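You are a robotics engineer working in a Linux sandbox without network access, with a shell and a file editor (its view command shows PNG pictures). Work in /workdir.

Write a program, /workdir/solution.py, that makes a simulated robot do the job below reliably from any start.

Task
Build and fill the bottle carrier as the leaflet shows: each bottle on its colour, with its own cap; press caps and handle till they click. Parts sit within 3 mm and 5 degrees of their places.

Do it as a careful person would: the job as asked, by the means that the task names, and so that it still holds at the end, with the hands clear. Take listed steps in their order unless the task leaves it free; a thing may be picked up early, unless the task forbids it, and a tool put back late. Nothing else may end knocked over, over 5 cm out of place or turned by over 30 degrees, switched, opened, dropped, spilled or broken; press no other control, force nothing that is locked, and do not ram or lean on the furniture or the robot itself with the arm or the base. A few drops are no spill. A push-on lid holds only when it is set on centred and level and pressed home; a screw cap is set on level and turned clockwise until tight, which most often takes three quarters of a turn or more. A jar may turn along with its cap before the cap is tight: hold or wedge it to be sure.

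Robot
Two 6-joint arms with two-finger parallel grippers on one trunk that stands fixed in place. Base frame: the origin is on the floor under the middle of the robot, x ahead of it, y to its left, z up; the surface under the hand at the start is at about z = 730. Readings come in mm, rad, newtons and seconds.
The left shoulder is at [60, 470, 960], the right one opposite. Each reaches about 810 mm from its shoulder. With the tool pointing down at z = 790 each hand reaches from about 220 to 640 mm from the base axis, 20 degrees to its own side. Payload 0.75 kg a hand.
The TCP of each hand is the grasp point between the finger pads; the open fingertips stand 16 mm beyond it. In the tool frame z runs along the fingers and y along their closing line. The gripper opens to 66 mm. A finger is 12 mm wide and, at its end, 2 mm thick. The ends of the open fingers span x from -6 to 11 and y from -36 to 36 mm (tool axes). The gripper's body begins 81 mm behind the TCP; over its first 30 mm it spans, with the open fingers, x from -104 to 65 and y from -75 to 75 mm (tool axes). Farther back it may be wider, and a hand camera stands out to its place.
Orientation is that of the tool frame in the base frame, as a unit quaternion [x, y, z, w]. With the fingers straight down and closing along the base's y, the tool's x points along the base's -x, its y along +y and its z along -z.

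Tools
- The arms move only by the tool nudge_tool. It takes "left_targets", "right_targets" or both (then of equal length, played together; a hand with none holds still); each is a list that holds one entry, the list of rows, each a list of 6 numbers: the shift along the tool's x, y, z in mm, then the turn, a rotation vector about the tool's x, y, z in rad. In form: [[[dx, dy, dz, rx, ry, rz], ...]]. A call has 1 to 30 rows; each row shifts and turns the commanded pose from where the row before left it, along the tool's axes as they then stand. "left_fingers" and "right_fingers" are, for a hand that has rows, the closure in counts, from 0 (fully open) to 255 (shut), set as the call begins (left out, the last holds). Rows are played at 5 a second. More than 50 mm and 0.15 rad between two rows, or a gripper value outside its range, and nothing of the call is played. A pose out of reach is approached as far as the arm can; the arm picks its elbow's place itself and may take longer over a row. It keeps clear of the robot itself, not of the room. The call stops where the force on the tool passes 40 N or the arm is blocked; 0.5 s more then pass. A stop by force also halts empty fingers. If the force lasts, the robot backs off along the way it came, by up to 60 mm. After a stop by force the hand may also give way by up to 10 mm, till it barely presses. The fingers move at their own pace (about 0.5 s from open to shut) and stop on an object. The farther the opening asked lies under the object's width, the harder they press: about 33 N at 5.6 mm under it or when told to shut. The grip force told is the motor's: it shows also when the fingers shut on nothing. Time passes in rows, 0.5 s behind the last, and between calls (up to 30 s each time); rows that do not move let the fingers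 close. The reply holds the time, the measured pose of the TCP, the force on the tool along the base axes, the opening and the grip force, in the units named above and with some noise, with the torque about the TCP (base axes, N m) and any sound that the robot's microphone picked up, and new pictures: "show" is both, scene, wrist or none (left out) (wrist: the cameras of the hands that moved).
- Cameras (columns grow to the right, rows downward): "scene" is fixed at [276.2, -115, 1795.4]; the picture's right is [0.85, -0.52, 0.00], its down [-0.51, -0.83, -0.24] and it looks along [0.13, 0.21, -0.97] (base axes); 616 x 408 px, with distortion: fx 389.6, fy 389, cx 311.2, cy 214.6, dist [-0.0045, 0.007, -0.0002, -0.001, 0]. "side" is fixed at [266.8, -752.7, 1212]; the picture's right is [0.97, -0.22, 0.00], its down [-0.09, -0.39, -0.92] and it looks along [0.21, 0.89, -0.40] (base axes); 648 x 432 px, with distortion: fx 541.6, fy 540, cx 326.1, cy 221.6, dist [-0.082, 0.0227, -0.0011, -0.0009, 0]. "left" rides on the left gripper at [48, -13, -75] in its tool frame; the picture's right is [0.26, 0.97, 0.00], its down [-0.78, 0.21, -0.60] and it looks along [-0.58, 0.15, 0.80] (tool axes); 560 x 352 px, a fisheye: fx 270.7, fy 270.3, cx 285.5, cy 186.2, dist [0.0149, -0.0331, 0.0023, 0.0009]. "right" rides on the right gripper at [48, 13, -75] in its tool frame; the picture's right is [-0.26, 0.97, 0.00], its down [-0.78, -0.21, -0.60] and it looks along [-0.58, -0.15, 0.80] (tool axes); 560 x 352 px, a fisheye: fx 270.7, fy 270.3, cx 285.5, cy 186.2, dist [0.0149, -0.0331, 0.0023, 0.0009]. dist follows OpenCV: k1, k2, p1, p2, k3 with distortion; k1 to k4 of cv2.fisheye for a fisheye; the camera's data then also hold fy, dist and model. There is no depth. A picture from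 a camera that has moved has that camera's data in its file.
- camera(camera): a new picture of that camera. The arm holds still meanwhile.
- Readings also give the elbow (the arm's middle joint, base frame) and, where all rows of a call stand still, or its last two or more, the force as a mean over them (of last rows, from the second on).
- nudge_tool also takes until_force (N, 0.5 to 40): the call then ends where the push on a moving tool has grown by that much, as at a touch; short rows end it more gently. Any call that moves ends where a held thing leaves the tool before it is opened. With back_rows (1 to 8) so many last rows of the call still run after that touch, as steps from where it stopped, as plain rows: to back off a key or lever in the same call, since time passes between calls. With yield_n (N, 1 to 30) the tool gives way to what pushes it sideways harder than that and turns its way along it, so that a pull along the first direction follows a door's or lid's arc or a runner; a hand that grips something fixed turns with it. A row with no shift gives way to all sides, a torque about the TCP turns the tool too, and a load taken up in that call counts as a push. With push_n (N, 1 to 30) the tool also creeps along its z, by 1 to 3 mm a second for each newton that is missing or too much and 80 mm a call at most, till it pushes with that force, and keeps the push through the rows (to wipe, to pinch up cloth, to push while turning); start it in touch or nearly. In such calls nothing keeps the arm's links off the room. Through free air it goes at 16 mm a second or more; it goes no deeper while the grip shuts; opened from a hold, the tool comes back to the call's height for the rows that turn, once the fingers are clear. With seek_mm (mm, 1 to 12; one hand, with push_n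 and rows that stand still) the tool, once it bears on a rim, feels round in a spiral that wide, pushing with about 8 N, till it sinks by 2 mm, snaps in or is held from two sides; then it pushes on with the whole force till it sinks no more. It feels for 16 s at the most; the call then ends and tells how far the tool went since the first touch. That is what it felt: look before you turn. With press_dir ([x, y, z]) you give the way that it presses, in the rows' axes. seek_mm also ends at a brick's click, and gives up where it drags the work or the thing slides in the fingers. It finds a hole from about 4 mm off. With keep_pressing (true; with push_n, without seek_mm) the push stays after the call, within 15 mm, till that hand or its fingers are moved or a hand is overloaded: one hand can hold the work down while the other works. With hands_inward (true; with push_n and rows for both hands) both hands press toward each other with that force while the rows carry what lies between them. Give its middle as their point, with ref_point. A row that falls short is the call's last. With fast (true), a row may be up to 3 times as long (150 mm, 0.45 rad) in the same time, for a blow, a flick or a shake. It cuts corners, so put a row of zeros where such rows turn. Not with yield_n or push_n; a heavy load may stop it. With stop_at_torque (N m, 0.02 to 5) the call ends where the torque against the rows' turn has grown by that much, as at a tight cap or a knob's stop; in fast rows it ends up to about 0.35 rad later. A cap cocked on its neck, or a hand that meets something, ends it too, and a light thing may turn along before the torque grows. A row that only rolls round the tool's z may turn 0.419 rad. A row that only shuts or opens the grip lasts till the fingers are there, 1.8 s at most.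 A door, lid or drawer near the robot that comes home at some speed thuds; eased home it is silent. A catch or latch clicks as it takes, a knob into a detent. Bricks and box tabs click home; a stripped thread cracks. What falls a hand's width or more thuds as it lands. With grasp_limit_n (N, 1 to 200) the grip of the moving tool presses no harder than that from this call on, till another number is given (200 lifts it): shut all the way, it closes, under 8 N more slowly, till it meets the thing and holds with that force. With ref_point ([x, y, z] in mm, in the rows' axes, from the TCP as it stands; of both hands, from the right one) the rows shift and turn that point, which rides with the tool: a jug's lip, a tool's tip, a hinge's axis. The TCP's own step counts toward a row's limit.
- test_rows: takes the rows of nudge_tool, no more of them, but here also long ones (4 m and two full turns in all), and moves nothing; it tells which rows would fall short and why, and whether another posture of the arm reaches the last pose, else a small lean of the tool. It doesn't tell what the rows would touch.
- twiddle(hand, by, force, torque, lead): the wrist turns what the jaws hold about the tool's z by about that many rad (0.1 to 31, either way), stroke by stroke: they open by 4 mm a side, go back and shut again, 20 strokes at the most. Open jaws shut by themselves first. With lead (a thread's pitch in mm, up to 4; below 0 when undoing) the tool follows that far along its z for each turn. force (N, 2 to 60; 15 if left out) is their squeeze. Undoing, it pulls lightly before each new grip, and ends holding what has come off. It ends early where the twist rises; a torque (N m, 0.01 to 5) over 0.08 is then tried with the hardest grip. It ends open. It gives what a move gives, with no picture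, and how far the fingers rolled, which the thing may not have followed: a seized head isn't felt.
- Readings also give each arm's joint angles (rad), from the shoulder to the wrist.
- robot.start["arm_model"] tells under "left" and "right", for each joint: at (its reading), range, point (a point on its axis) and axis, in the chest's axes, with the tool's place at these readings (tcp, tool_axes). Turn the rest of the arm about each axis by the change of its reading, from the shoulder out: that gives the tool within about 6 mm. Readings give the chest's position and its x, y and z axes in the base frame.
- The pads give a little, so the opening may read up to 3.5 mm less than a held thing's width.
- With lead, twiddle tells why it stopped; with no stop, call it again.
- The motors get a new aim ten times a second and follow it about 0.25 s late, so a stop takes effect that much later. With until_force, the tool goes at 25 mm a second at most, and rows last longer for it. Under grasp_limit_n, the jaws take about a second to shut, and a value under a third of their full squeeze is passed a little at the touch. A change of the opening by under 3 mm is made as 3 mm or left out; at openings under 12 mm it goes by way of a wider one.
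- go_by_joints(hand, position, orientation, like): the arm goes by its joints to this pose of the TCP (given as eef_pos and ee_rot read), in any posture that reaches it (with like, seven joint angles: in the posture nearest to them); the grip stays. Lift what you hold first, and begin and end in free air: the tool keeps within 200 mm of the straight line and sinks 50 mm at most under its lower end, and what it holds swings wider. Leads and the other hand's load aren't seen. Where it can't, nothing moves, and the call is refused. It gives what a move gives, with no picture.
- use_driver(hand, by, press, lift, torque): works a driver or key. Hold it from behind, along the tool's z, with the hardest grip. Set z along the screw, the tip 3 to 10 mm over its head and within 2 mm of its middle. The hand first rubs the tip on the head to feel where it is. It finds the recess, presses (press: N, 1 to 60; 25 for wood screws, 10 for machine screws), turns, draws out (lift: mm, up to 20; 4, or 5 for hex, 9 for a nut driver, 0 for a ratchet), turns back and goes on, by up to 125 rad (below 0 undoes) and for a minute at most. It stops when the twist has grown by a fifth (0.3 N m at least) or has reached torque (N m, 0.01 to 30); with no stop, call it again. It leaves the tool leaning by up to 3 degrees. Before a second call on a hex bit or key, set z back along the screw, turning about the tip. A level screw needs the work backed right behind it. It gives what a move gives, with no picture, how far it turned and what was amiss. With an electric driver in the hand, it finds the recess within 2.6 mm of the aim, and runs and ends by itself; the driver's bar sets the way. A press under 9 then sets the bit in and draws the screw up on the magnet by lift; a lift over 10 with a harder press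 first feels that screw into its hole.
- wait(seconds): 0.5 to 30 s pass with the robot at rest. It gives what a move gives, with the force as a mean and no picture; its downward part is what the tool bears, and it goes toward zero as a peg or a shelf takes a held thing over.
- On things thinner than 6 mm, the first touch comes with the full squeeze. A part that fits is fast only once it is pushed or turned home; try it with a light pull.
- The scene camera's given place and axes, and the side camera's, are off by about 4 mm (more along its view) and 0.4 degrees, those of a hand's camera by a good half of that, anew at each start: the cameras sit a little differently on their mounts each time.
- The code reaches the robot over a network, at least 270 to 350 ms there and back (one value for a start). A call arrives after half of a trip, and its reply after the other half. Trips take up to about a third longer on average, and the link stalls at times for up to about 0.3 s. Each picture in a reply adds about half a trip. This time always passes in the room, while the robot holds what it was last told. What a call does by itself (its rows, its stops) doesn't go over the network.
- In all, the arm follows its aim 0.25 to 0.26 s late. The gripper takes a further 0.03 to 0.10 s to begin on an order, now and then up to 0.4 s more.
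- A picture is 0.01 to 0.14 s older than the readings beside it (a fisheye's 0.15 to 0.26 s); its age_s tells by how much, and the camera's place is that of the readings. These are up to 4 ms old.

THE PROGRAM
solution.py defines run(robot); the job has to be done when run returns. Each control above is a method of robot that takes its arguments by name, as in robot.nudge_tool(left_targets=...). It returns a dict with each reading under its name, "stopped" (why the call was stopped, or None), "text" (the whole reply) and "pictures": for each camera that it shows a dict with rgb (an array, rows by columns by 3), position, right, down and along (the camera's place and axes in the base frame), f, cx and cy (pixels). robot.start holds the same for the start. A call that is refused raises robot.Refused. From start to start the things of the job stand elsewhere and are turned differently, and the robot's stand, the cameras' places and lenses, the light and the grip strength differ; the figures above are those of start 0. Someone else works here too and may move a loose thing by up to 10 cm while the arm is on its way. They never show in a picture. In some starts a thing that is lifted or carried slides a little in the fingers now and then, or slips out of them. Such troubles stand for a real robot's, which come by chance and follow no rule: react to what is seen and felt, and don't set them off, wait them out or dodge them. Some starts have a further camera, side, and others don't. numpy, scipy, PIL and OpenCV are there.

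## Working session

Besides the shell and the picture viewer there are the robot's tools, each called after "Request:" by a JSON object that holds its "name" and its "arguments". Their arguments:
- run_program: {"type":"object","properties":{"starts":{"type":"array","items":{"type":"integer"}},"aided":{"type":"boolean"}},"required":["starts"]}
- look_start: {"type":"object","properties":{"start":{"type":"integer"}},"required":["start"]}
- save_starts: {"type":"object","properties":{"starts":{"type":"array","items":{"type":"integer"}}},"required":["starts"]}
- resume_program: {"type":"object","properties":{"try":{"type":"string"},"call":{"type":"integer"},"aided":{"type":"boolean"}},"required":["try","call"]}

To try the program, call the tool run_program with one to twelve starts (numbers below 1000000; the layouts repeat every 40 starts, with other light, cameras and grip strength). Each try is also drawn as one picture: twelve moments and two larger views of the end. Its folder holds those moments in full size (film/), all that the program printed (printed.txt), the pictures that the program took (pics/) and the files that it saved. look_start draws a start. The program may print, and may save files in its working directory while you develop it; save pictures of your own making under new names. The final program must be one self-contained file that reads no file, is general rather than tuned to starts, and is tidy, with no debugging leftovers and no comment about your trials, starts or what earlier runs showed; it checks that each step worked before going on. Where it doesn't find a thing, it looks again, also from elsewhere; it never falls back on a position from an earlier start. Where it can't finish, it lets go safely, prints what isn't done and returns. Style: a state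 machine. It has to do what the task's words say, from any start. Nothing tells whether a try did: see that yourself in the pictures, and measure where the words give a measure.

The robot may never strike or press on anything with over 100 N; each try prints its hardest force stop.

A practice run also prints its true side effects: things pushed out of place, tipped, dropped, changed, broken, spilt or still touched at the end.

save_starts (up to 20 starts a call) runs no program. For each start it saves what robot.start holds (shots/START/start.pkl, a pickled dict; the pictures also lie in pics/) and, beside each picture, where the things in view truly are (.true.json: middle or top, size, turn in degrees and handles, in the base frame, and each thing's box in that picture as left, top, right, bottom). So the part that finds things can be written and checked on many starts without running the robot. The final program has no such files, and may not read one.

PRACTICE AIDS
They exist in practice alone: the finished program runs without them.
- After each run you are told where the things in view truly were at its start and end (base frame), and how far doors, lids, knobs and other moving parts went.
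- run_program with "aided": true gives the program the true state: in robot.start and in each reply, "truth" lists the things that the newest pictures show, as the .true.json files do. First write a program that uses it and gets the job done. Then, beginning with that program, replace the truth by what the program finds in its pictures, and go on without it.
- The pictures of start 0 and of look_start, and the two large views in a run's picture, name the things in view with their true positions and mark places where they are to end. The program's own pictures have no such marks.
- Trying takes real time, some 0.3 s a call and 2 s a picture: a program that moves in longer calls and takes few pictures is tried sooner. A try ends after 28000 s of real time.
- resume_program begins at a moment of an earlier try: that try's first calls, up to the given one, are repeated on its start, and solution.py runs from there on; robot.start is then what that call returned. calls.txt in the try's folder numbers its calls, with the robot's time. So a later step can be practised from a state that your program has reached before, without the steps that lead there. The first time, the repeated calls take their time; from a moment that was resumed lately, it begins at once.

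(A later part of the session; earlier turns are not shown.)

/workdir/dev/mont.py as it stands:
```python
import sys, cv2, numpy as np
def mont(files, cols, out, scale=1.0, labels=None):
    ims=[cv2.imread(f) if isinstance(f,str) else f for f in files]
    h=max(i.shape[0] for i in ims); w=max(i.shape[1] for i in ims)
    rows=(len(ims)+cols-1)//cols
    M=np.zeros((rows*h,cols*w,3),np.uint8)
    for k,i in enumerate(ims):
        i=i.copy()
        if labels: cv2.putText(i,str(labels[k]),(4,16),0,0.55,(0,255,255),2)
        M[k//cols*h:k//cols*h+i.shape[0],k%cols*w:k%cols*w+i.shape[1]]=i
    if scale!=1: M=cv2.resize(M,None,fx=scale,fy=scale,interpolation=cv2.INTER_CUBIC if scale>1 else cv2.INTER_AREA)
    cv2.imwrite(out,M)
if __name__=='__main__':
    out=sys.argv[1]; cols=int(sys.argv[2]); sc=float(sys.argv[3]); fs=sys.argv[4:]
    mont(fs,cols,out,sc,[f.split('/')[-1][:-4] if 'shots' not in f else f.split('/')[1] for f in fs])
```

View /workdir/view/a.png

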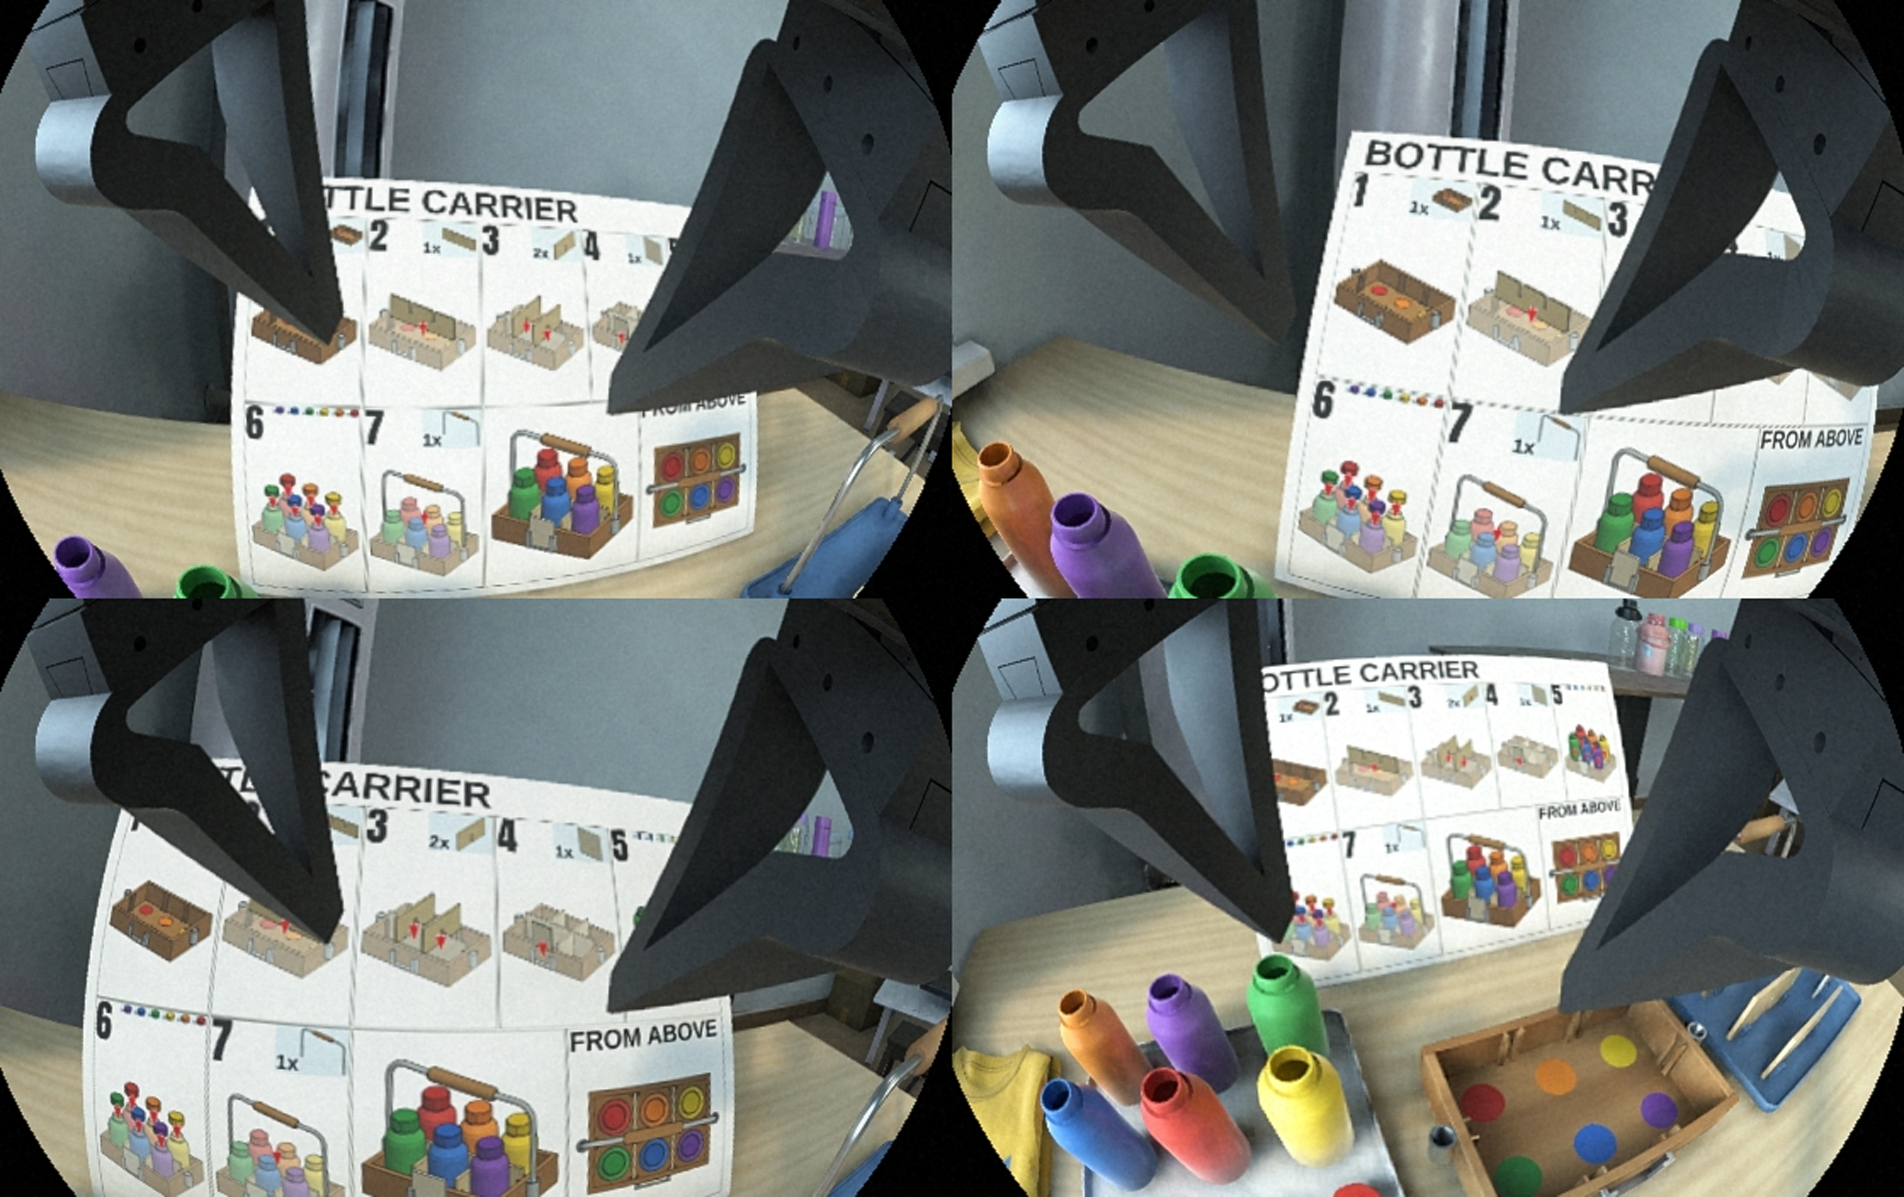

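View /workdir/view/b.png

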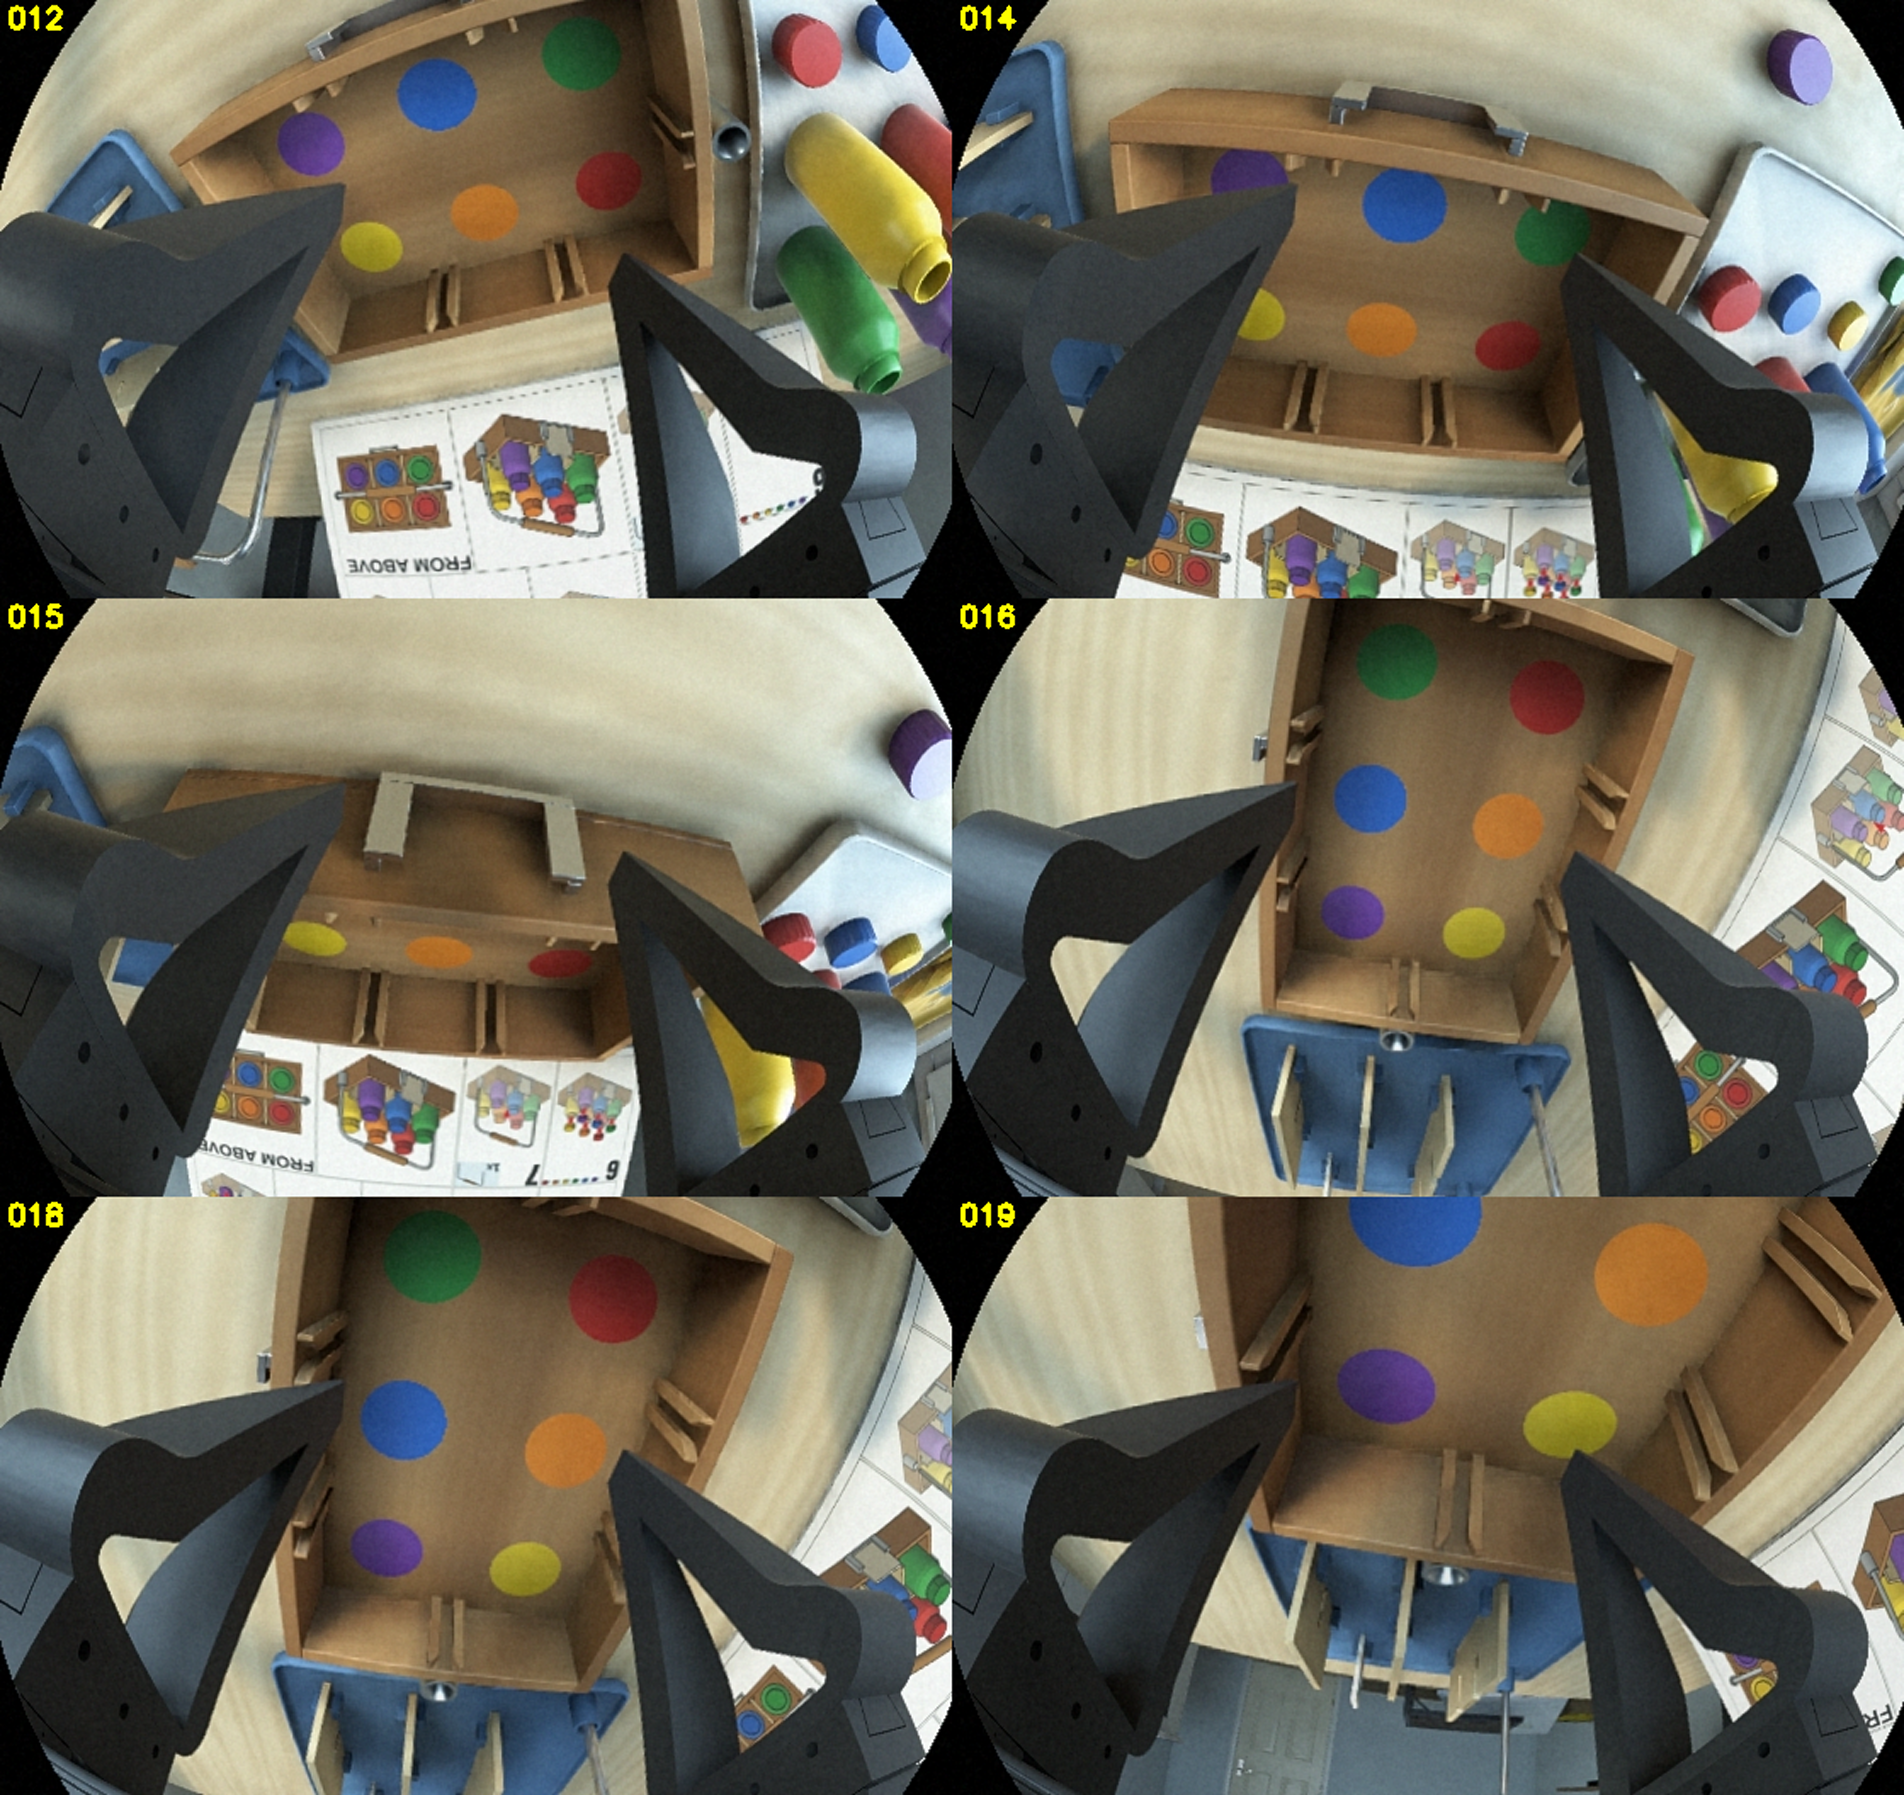

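```bash
cd /workdir; python3 - <<'E'
import cv2,sys
sys.path.insert(0,'dev')
from mont import mont
P='runs/004_start0/pics/'
L=['022_left','023_left','024_left','029_left','033_left','037_right','039_right','040_right','043_right','044_right']
S=[cv2.resize(cv2.imread(P+n+'.png')[0:235,100:474],(560,352)) for n in ['030_side','034_side']]
mont([P+n+'.png' for n in L]+S,3,'view/a.png',1.15,L+['s','s'])
E
```

```text
(no output)
```

View /workdir/view/a.png

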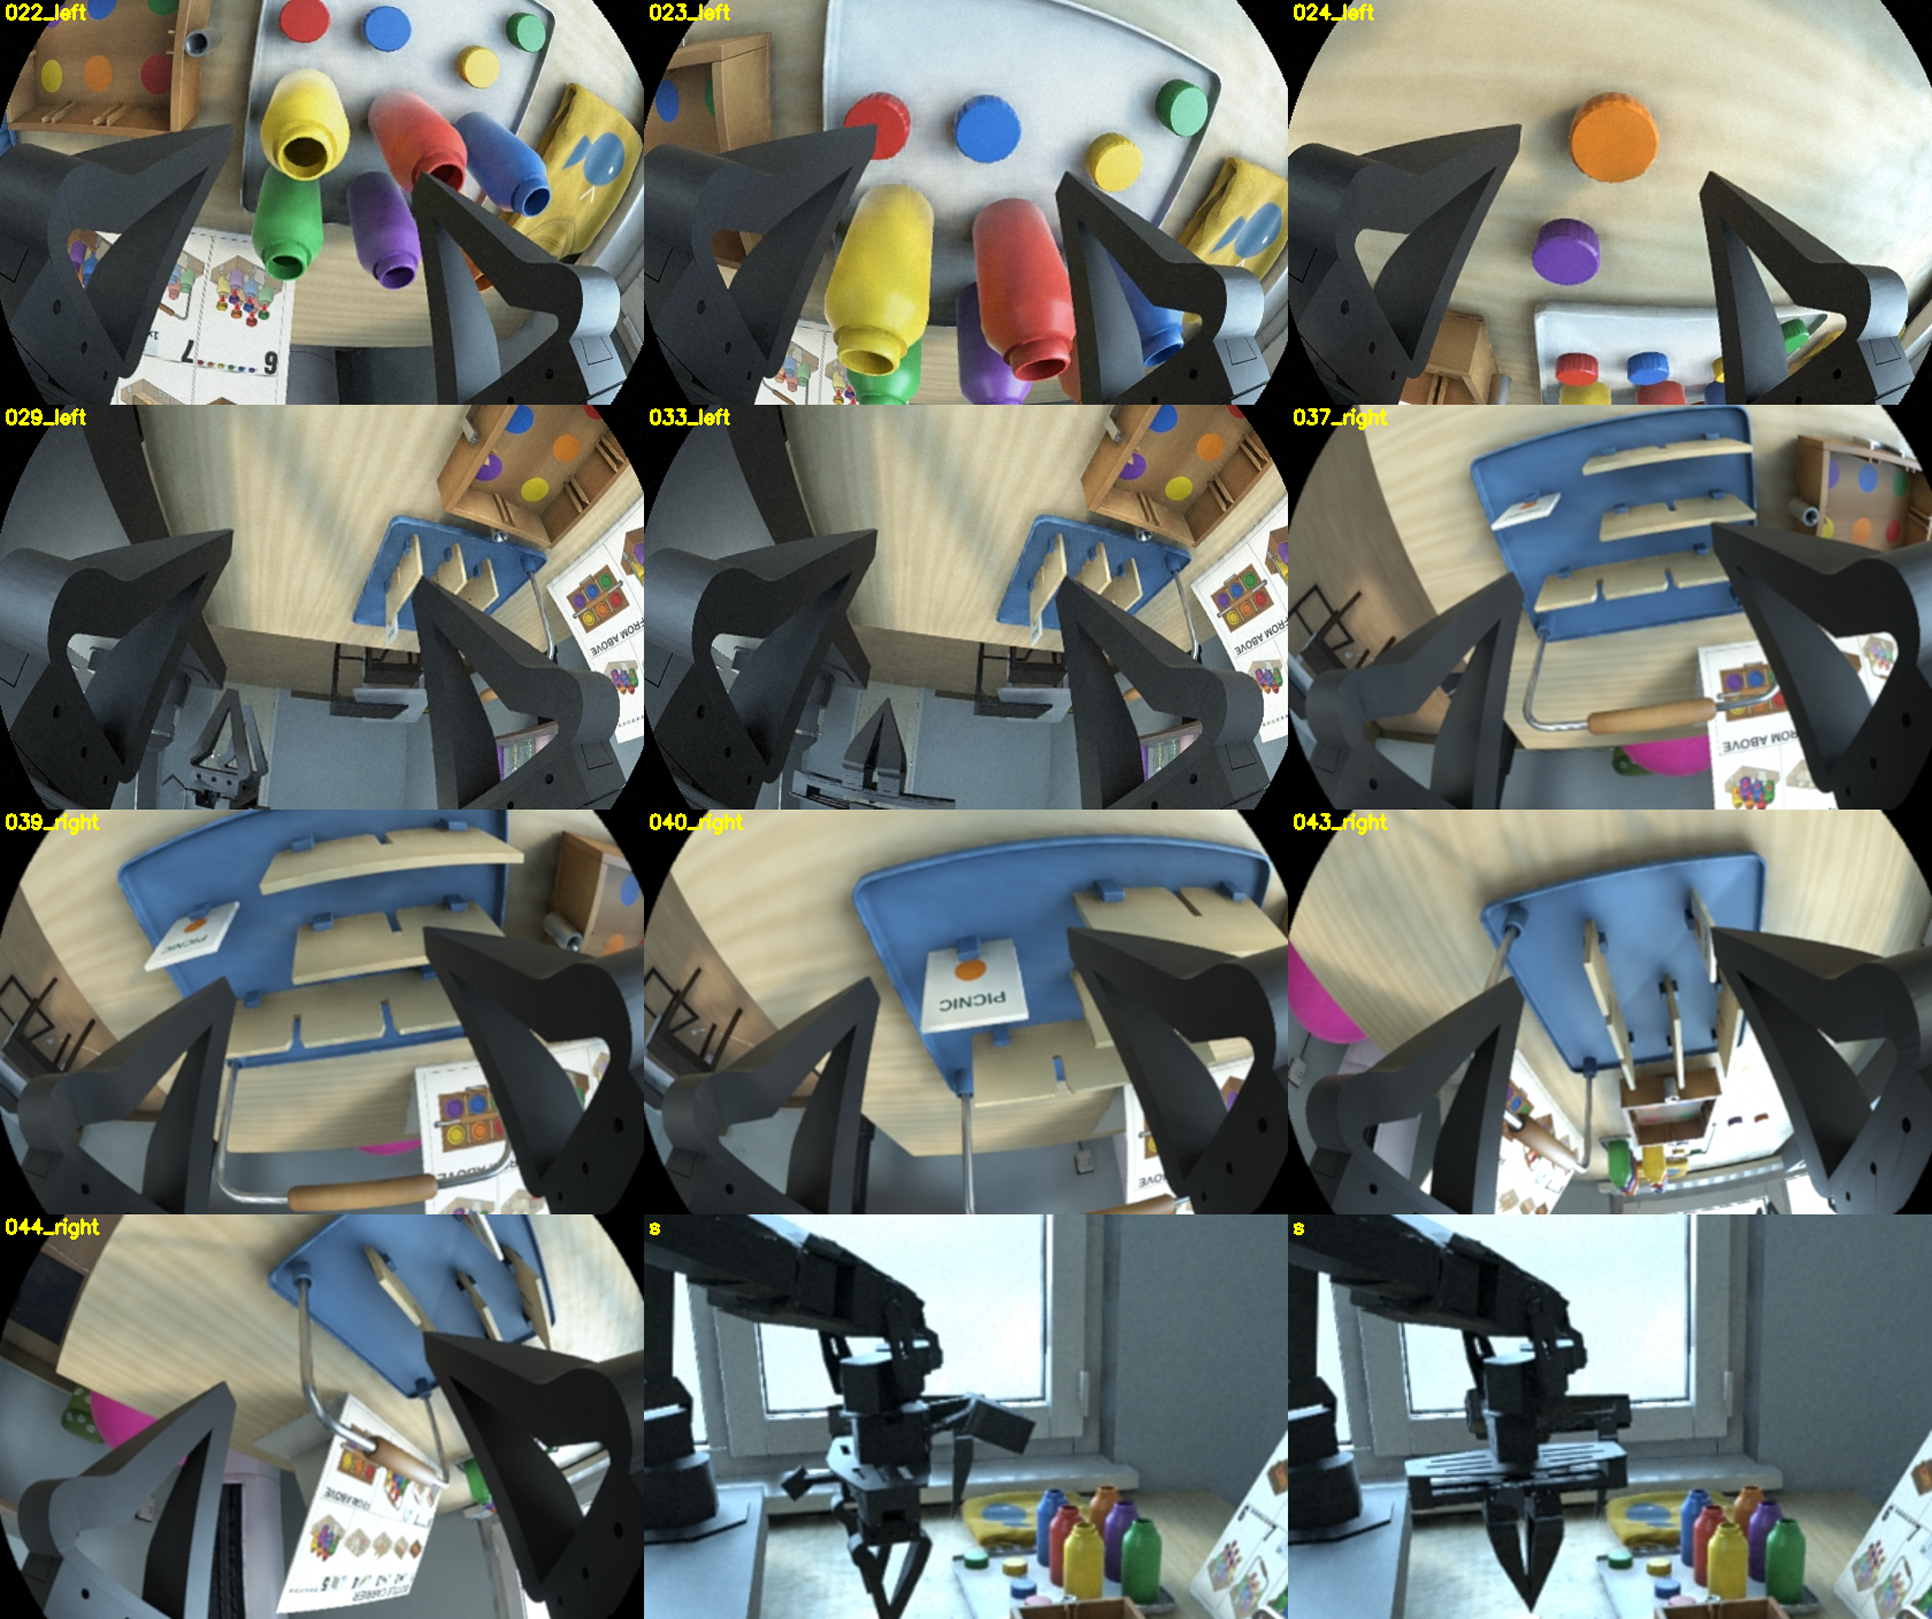

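```bash
cd /workdir; cat > dev/geo.py <<'E'
import numpy as np, cv2, pickle, json
from scipy.spatial.transform import Rotation as Rot
from scipy.optimize import least_squares
np.set_printoptions(suppress=True,precision=2,linewidth=200)
def proj(pic,Pc):
    Pc=np.asarray(Pc,float); x,y,z=Pc[...,0],Pc[...,1],Pc[...,2]; k=pic['dist']
    if pic['model']=='fisheye':
        r=np.hypot(x,y)+1e-12; t=np.arctan2(r,z); t2=t*t
        s=t*(1+t2*(k[0]+t2*(k[1]+t2*(k[2]+t2*k[3]))))/r; a,b=x*s,y*s
    else:
        a,b=x/z,y/z; r2=a*a+b*b; s=1+r2*(k[0]+r2*(k[1]+r2*k[4]))
        a,b=a*s+2*k[2]*a*b+k[3]*(r2+2*a*a),b*s+k[2]*(r2+2*b*b)+2*k[3]*a*b
    return np.stack([pic['f']*a+pic['cx'],pic['fy']*b+pic['cy']],-1)
def rays(pic,uv):
    uv=np.asarray(uv,float); a=(uv[...,0]-pic['cx'])/pic['f']; b=(uv[...,1]-pic['cy'])/pic['fy']; k=pic['dist']
    if pic['model']=='fisheye':
        d=np.hypot(a,b)+1e-12; t=d.copy()
        for _ in range(12):
            t2=t*t; t=d/(1+t2*(k[0]+t2*(k[1]+t2*(k[2]+t2*k[3]))))
        return np.stack([a/d*np.sin(t),b/d*np.sin(t),np.cos(t)],-1)
    x,y=a,b
    for _ in range(10):
        r2=x*x+y*y; s=1+r2*(k[0]+r2*(k[1]+r2*k[4]))
        x,y=(a-2*k[2]*x*y-k[3]*(r2+2*x*x))/s,(b-k[2]*(r2+2*y*y)-2*k[3]*x*y)/s
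    v=np.stack([x,y,np.ones_like(x)],-1); return v/np.linalg.norm(v,axis=-1,keepdims=True)
def T(R=np.eye(3),p=(0,0,0)):
    M=np.eye(4); M[:3,:3]=R; M[:3,3]=p; return M
def camT(pic):
    R=np.stack([pic['right'],pic['down'],pic['along']],1); u,_,v=np.linalg.svd(R); return T(u@v,pic['position'])
def ap(M,P): return np.asarray(P,float)@M[:3,:3].T+M[:3,3]
def ex(x): return T(Rot.from_rotvec(x[3:]).as_matrix(),x[:3])
def lg(M): return np.r_[M[:3,3],Rot.from_matrix(M[:3,:3]).as_rotvec()]
inv=np.linalg.inv
def RZ(d): return Rot.from_euler('z',d,degrees=True).as_matrix()
def pics(run,cam=None):
    L=pickle.load(open(run+'/log.pkl','rb')); out=[]; last={}
    for i,(n,k,r,c) in enumerate(L):
        last={**last,**r}
        for cn,p in r.get('pictures',{}).items():
            if cam is None or cn==cam: out.append((i,cn,p,last))
    return out
def toolT(r,h): return T(Rot.from_quat(r[h+'_ee_rot']).as_matrix(),r[h+'_eef_pos'])
E
python3 - <<'E'
import sys; sys.path.insert(0,'dev')
from geo import *
P=pics('runs/004_start0','left')
print([(i) for i,_,_,_ in P])
for i,c,p,r in P[:4]:
    print(np.round(inv(toolT(r,'left'))@camT(p),4)[:3].ravel())
i,c,p,r=[x for x in P if x[0]==10][0]
hsv=cv2.cvtColor(p['rgb'],cv2.COLOR_RGB2HSV)
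for n,(u,v) in dict(purple=(183,85),blue=(257,55),green=(342,31),yellow=(218,145),orange=(285,125),red=(358,106),wood=(260,95)).items(): print(n,p['rgb'][v,u],hsv[v,u])
for s in range(8):
    d=pickle.load(open(f'shots/{s}/start.pkl','rb'))
    for h in ('left','right'):
        p=d['pictures'][h]; M=inv(toolT(d,h))@camT(p)
        print(s,h,M[:3,3],M[:3,2],M[:3,0],p['f'],p['cx'],p['cy'],p['rgb'].shape,p['dist'].tolist())
    p=d['pictures']['scene']; print(p['position'],p['f'],p['rgb'].shape); p=d['pictures']['side']; print(p['position'],p['f'],p['rgb'].shape)
E
```

```text
[0, 5, 6, 7, 8, 9, 10, 11, 12, 13, 14, 15, 16, 17, 18, 19, 22, 26]
[  0.26  -0.78  -0.57  46.88   0.97   0.21   0.15 -13.57  -0.    -0.59   0.8  -75.76]
[  0.26  -0.78  -0.58  46.58   0.97   0.21   0.15 -13.15  -0.    -0.6    0.8  -75.14]
[  0.26  -0.78  -0.57  46.98   0.97   0.21   0.15 -13.06  -0.    -0.59   0.8  -74.86]
[  0.26  -0.78  -0.57  46.55   0.97   0.21   0.15 -13.08  -0.    -0.59   0.8  -75.14]
purple [ 84  58 123] [132 135 123]
blue [ 39  80 152] [109 190 152]
green [29 73 40] [ 68 154  73]
yellow [147 136  27] [ 27 208 147]
orange [179 112  44] [ 15 192 179]
red [105  34  32] [  1 177 105]
wood [131 105  75] [ 16 109 131]
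0 left [ 46.88 -13.57 -75.76] [-0.57  0.15  0.8 ] [ 0.26  0.97 -0.  ] 270.7 285.5 186.2 (352, 560, 3) [0.0149, -0.0331, 0.0023, 0.0009]
0 right [ 47.27  12.94 -74.65] [-0.57 -0.15  0.8 ] [-0.26  0.97  0.  ] 270.7 285.5 186.2 (352, 560, 3) [0.0149, -0.0331, 0.0023, 0.0009]
[ 276.2 -115.  1795.4] 389.6 (408, 616, 3)
[ 266.8 -752.7 1212. ] 541.6 (432, 648, 3)
1 left [ 47.34 -11.69 -75.44] [-0.58  0.15  0.8 ] [0.25 0.97 0.  ] 270.7 285.5 186.2 (352, 560, 3) [0.0149, -0.0331, 0.0023, 0.0009]
1 right [ 47.84  12.75 -74.5 ] [-0.57 -0.15  0.8 ] [-0.26  0.97 -0.  ] 270.7 285.5 186.2 (352, 560, 3) [0.0149, -0.0331, 0.0023, 0.0009]
[ 218.4 -112.1 1786.9] 535.4 (408, 616, 3)
[  158.9 -1083.8  1325.9] 544.6 (432, 648, 3)
2 left [ 46.68 -12.69 -75.55] [-0.58  0.15  0.8 ] [ 0.26  0.97 -0.  ] 270.7 285.5 186.2 (352, 560, 3) [0.0149, -0.0331, 0.0023, 0.0009]
2 right [ 47.24  13.34 -74.62] [-0.58 -0.15  0.8 ] [-0.26  0.97  0.  ] 270.7 285.5 186.2 (352, 560, 3) [0.0149, -0.0331, 0.0023, 0.0009]
[ 261.9 -182.  1783.3] 452.8 (408, 616, 3)
[ 125.  -772.6 1085.5] 544.6 (432, 648, 3)
3 left [ 47.4  -13.11 -75.21] [-0.58  0.15  0.8 ] [0.25 0.97 0.  ] 270.7 285.5 186.2 (352, 560, 3) [0.0149, -0.0331, 0.0023, 0.0009]
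3 right [ 47.12  12.34 -74.5 ] [-0.58 -0.15  0.8 ] [-0.26  0.97  0.  ] 270.7 285.5 186.2 (352, 560, 3) [0.0149, -0.0331, 0.0023, 0.0009]
[ 383.1  112.6 1955.3] 498.3 (408, 616, 3)
[   69.5 -1006.4  1398.7] 544.6 (432, 648, 3)
4 left [ 47.68 -12.19 -75.  ] [-0.58  0.15  0.8 ] [0.25 0.97 0.  ] 270.7 285.5 186.2 (352, 560, 3) [0.0149, -0.0331, 0.0023, 0.0009]
4 right [ 47.82  12.84 -74.6 ] [-0.58 -0.15  0.8 ] [-0.26  0.97  0.  ] 270.7 285.5 186.2 (352, 560, 3) [0.0149, -0.0331, 0.0023, 0.0009]
[ 241.  -194.7 1734.8] 474.3 (408, 616, 3)
[ 228.2 -705.3 1231.9] 512.8 (432, 648, 3)
5 left [ 46.66 -12.03 -75.42] [-0.58  0.15  0.8 ] [ 0.26  0.97 -0.  ] 270.7 285.5 186.2 (352, 560, 3) [0.0149, -0.0331, 0.0023, 0.0009]
5 right [ 47.79  13.35 -74.22] [-0.58 -0.15  0.8 ] [-0.26  0.97  0.  ] 270.7 285.5 186.2 (352, 560, 3) [0.0149, -0.0331, 0.0023, 0.0009]
[ 154.4  -46.4 1819.3] 467.6 (408, 616, 3)
[ 219.7 -838.8 1230.7] 516.4 (432, 648, 3)
6 left [ 47.36 -11.78 -75.33] [-0.58  0.15  0.8 ] [ 0.26  0.97 -0.  ] 270.7 285.5 186.2 (352, 560, 3) [0.0149, -0.0331, 0.0023, 0.0009]
6 right [ 47.61  13.24 -74.21] [-0.57 -0.15  0.8 ] [-0.26  0.97  0.  ] 270.7 285.5 186.2 (352, 560, 3) [0.0149, -0.0331, 0.0023, 0.0009]
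[ 275.7 -223.5 1786. ] 379.4 (408, 616, 3)
[ 301.5 -860.5 1054.6] 544.6 (432, 648, 3)
7 left [ 47.05 -13.08 -75.29] [-0.58  0.15  0.8 ] [ 0.26  0.97 -0.  ] 270.7 285.5 186.2 (352, 560, 3) [0.0149, -0.0331, 0.0023, 0.0009]
7 right [ 46.97  12.88 -74.69] [-0.58 -0.15  0.8 ] [-0.26  0.97 -0.  ] 270.7 285.5 186.2 (352, 560, 3) [0.0149, -0.0331, 0.0023, 0.0009]
[ 216.  -155.4 1809.9] 496.3 (408, 616, 3)
[ 249.  -900.5 1079.2] 544.6 (432, 648, 3)
```

```bash
cd /workdir; cat > dev/m1.py <<'E'
import sys; sys.path.insert(0,'dev')
from geo import *
from scipy.ndimage import map_coordinates
P={i:(p,r) for i,c,p,r in pics('runs/004_start0','left')}
HUE=dict(red=0,orange=15,yellow=28,green=66,blue=108,purple=133)
CELL=dict(red=(-1,1),orange=(0,1),yellow=(1,1),green=(-1,-1),blue=(0,-1),purple=(1,-1))
W=T(RZ(-91),[532.5,112,730])
seed={10:dict(purple=(183,85),blue=(257,55),green=(342,31),yellow=(218,145),orange=(285,125),red=(358,106)),
11:dict(purple=(175,98),blue=(266,120),green=(352,135),yellow=(186,185),orange=(252,194),red=(326,203)),
13:dict(green=(262,37),red=(350,58),blue=(246,118),orange=(327,134),purple=(236,185),yellow=(307,197)),
14:dict(green=(254,35),red=(361,60),blue=(237,131),orange=(333,148),purple=(228,206),yellow=(309,219)),
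9:dict(red=(238,55),orange=(205,71),yellow=(0,0))}
def contour(p,uv):
    im=p['rgb'].astype(np.float32); im=cv2.GaussianBlur(im,(0,0),.7); ch=im/(im.sum(2,keepdims=True)+1e-6)
    c=ch[uv[1]-2:uv[1]+3,uv[0]-2:uv[0]+3].mean((0,1)); d=np.linalg.norm(ch-c,axis=2)
    n,l=cv2.connectedComponents((d<.06).astype(np.uint8)); m=(l==l[uv[1],uv[0]]).astype(np.uint8)
    cs=max(cv2.findContours(m,cv2.RETR_EXTERNAL,cv2.CHAIN_APPROX_NONE)[0],key=len)[:,0].astype(float)
    ce=cs.mean(0); out=[]
    for q in cs[::2]:
        nn=(q-ce)/np.linalg.norm(q-ce); t=np.arange(-4,4.01,.25); xy=q+t[:,None]*nn
        pr=np.stack([map_coordinates(im[...,k],xy.T[::-1],order=3) for k in range(3)],1); g=np.linalg.norm(np.gradient(pr,axis=0),axis=1)
        j=g.argmax()
        if 2<j<len(t)-3:
            w=np.maximum(g-.6*g[j],0); out.append(q+(w@t/w.sum())*nn)
    return np.array(out)
ids=[10,11,13,14]
C={i:{n:contour(P[i][0],uv) for n,uv in seed[i].items()} for i in ids}
def res(x):
    out=[]
    for k,i in enumerate(ids):
        M=inv(W)@camT(P[i][0])@ex(x[2+6*k:8+6*k])
        for n,c in C[i].items():
            d=rays(P[i][0],c)@M[:3,:3].T; X=M[:3,3]+d*((4-M[2,3])/d[:,2])[:,None]
            out.append((np.hypot(X[:,0]-CELL[n][0]*64,X[:,1]-CELL[n][1]*x[0])-x[1])*270/np.linalg.norm(X-M[:3,3],axis=1))
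    return np.concatenate(out)
s=least_squares(res,np.r_[32,15,np.zeros(24)],loss='soft_l1',f_scale=5)
s=least_squares(res,s.x,loss='cauchy',f_scale=.3)
print(s.x[:2],np.median(abs(res(s.x))))
poses={}
for k,i in enumerate(ids):
    Mt=camT(P[i][0])@ex(s.x[2+6*k:8+6*k]); poses[i]=inv(W)@Mt
    tool=toolT(P[i][1],'left'); tt=Mt@inv(camT(P[i][0]))@tool
    print(i,tt[:3,3]-tool[:3,3],np.degrees(Rot.from_matrix(tt[:3,:3]@tool[:3,:3].T).as_rotvec()),np.degrees(P[i][1]['left_joint angles']))
pickle.dump(poses,open('dev/poses1.pkl','wb'))
def rect(p,M,o,a,b,ra,rb,sc=5):
    A,B=np.meshgrid(np.arange(ra[0],ra[1],1/sc),np.arange(rb[1],rb[0],-1/sc))
    uv=proj(p,ap(inv(M),np.array(o)+A[...,None]*a+B[...,None]*b)).astype(np.float32)
    im=cv2.remap(p['rgb'],uv[...,0],uv[...,1],cv2.INTER_CUBIC)[...,::-1].copy()
    for v in range(-150,151,10):
        x=int((v-ra[0])*sc); y=int((rb[1]-v)*sc)
        im[::6,x:x+1]=(255,255,0) if 0<=x else im[::6,x:x+1]
        if 0<=y: im[y:y+1,::6]=(255,255,0)
        if v%20==0: cv2.putText(im,str(v),(x,12),0,.4,(0,0,255)); cv2.putText(im,str(v),(0,y),0,.4,(0,0,255))
    return im
if __name__=='__main__':
    X,Y,Z=np.eye(3)
    cv2.imwrite('view/a.png',np.vstack([rect(P[i][0],poses[i],[0,0,50],X,Y,(-130,130),(-90,85),5) for i in (10,14)]))
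E
python3 dev/m1.py
```

```text
[33.15 16.85] 0.10884120685807978
10 [-0.34  1.4  -2.41] [ 3.56 -1.03 -3.64] [38.22 39.42  0.   68.7  -1.89 61.88  8.88]
11 [ 0.24  2.17 -2.01] [ 3.1  -1.08 -3.79] [41.02 46.52  0.   61.42 -0.4  72.08 40.91]
13 [ 1.23  2.03 -2.11] [ 3.22 -0.79 -3.28] [ 35.7   50.59   0.    48.01  -0.29  81.42 -54.32]
14 [ 1.16  1.93 -1.24] [ 3.32 -0.68 -3.47] [ 35.7   53.11   0.    50.31  -0.29  76.2  -54.32]
```

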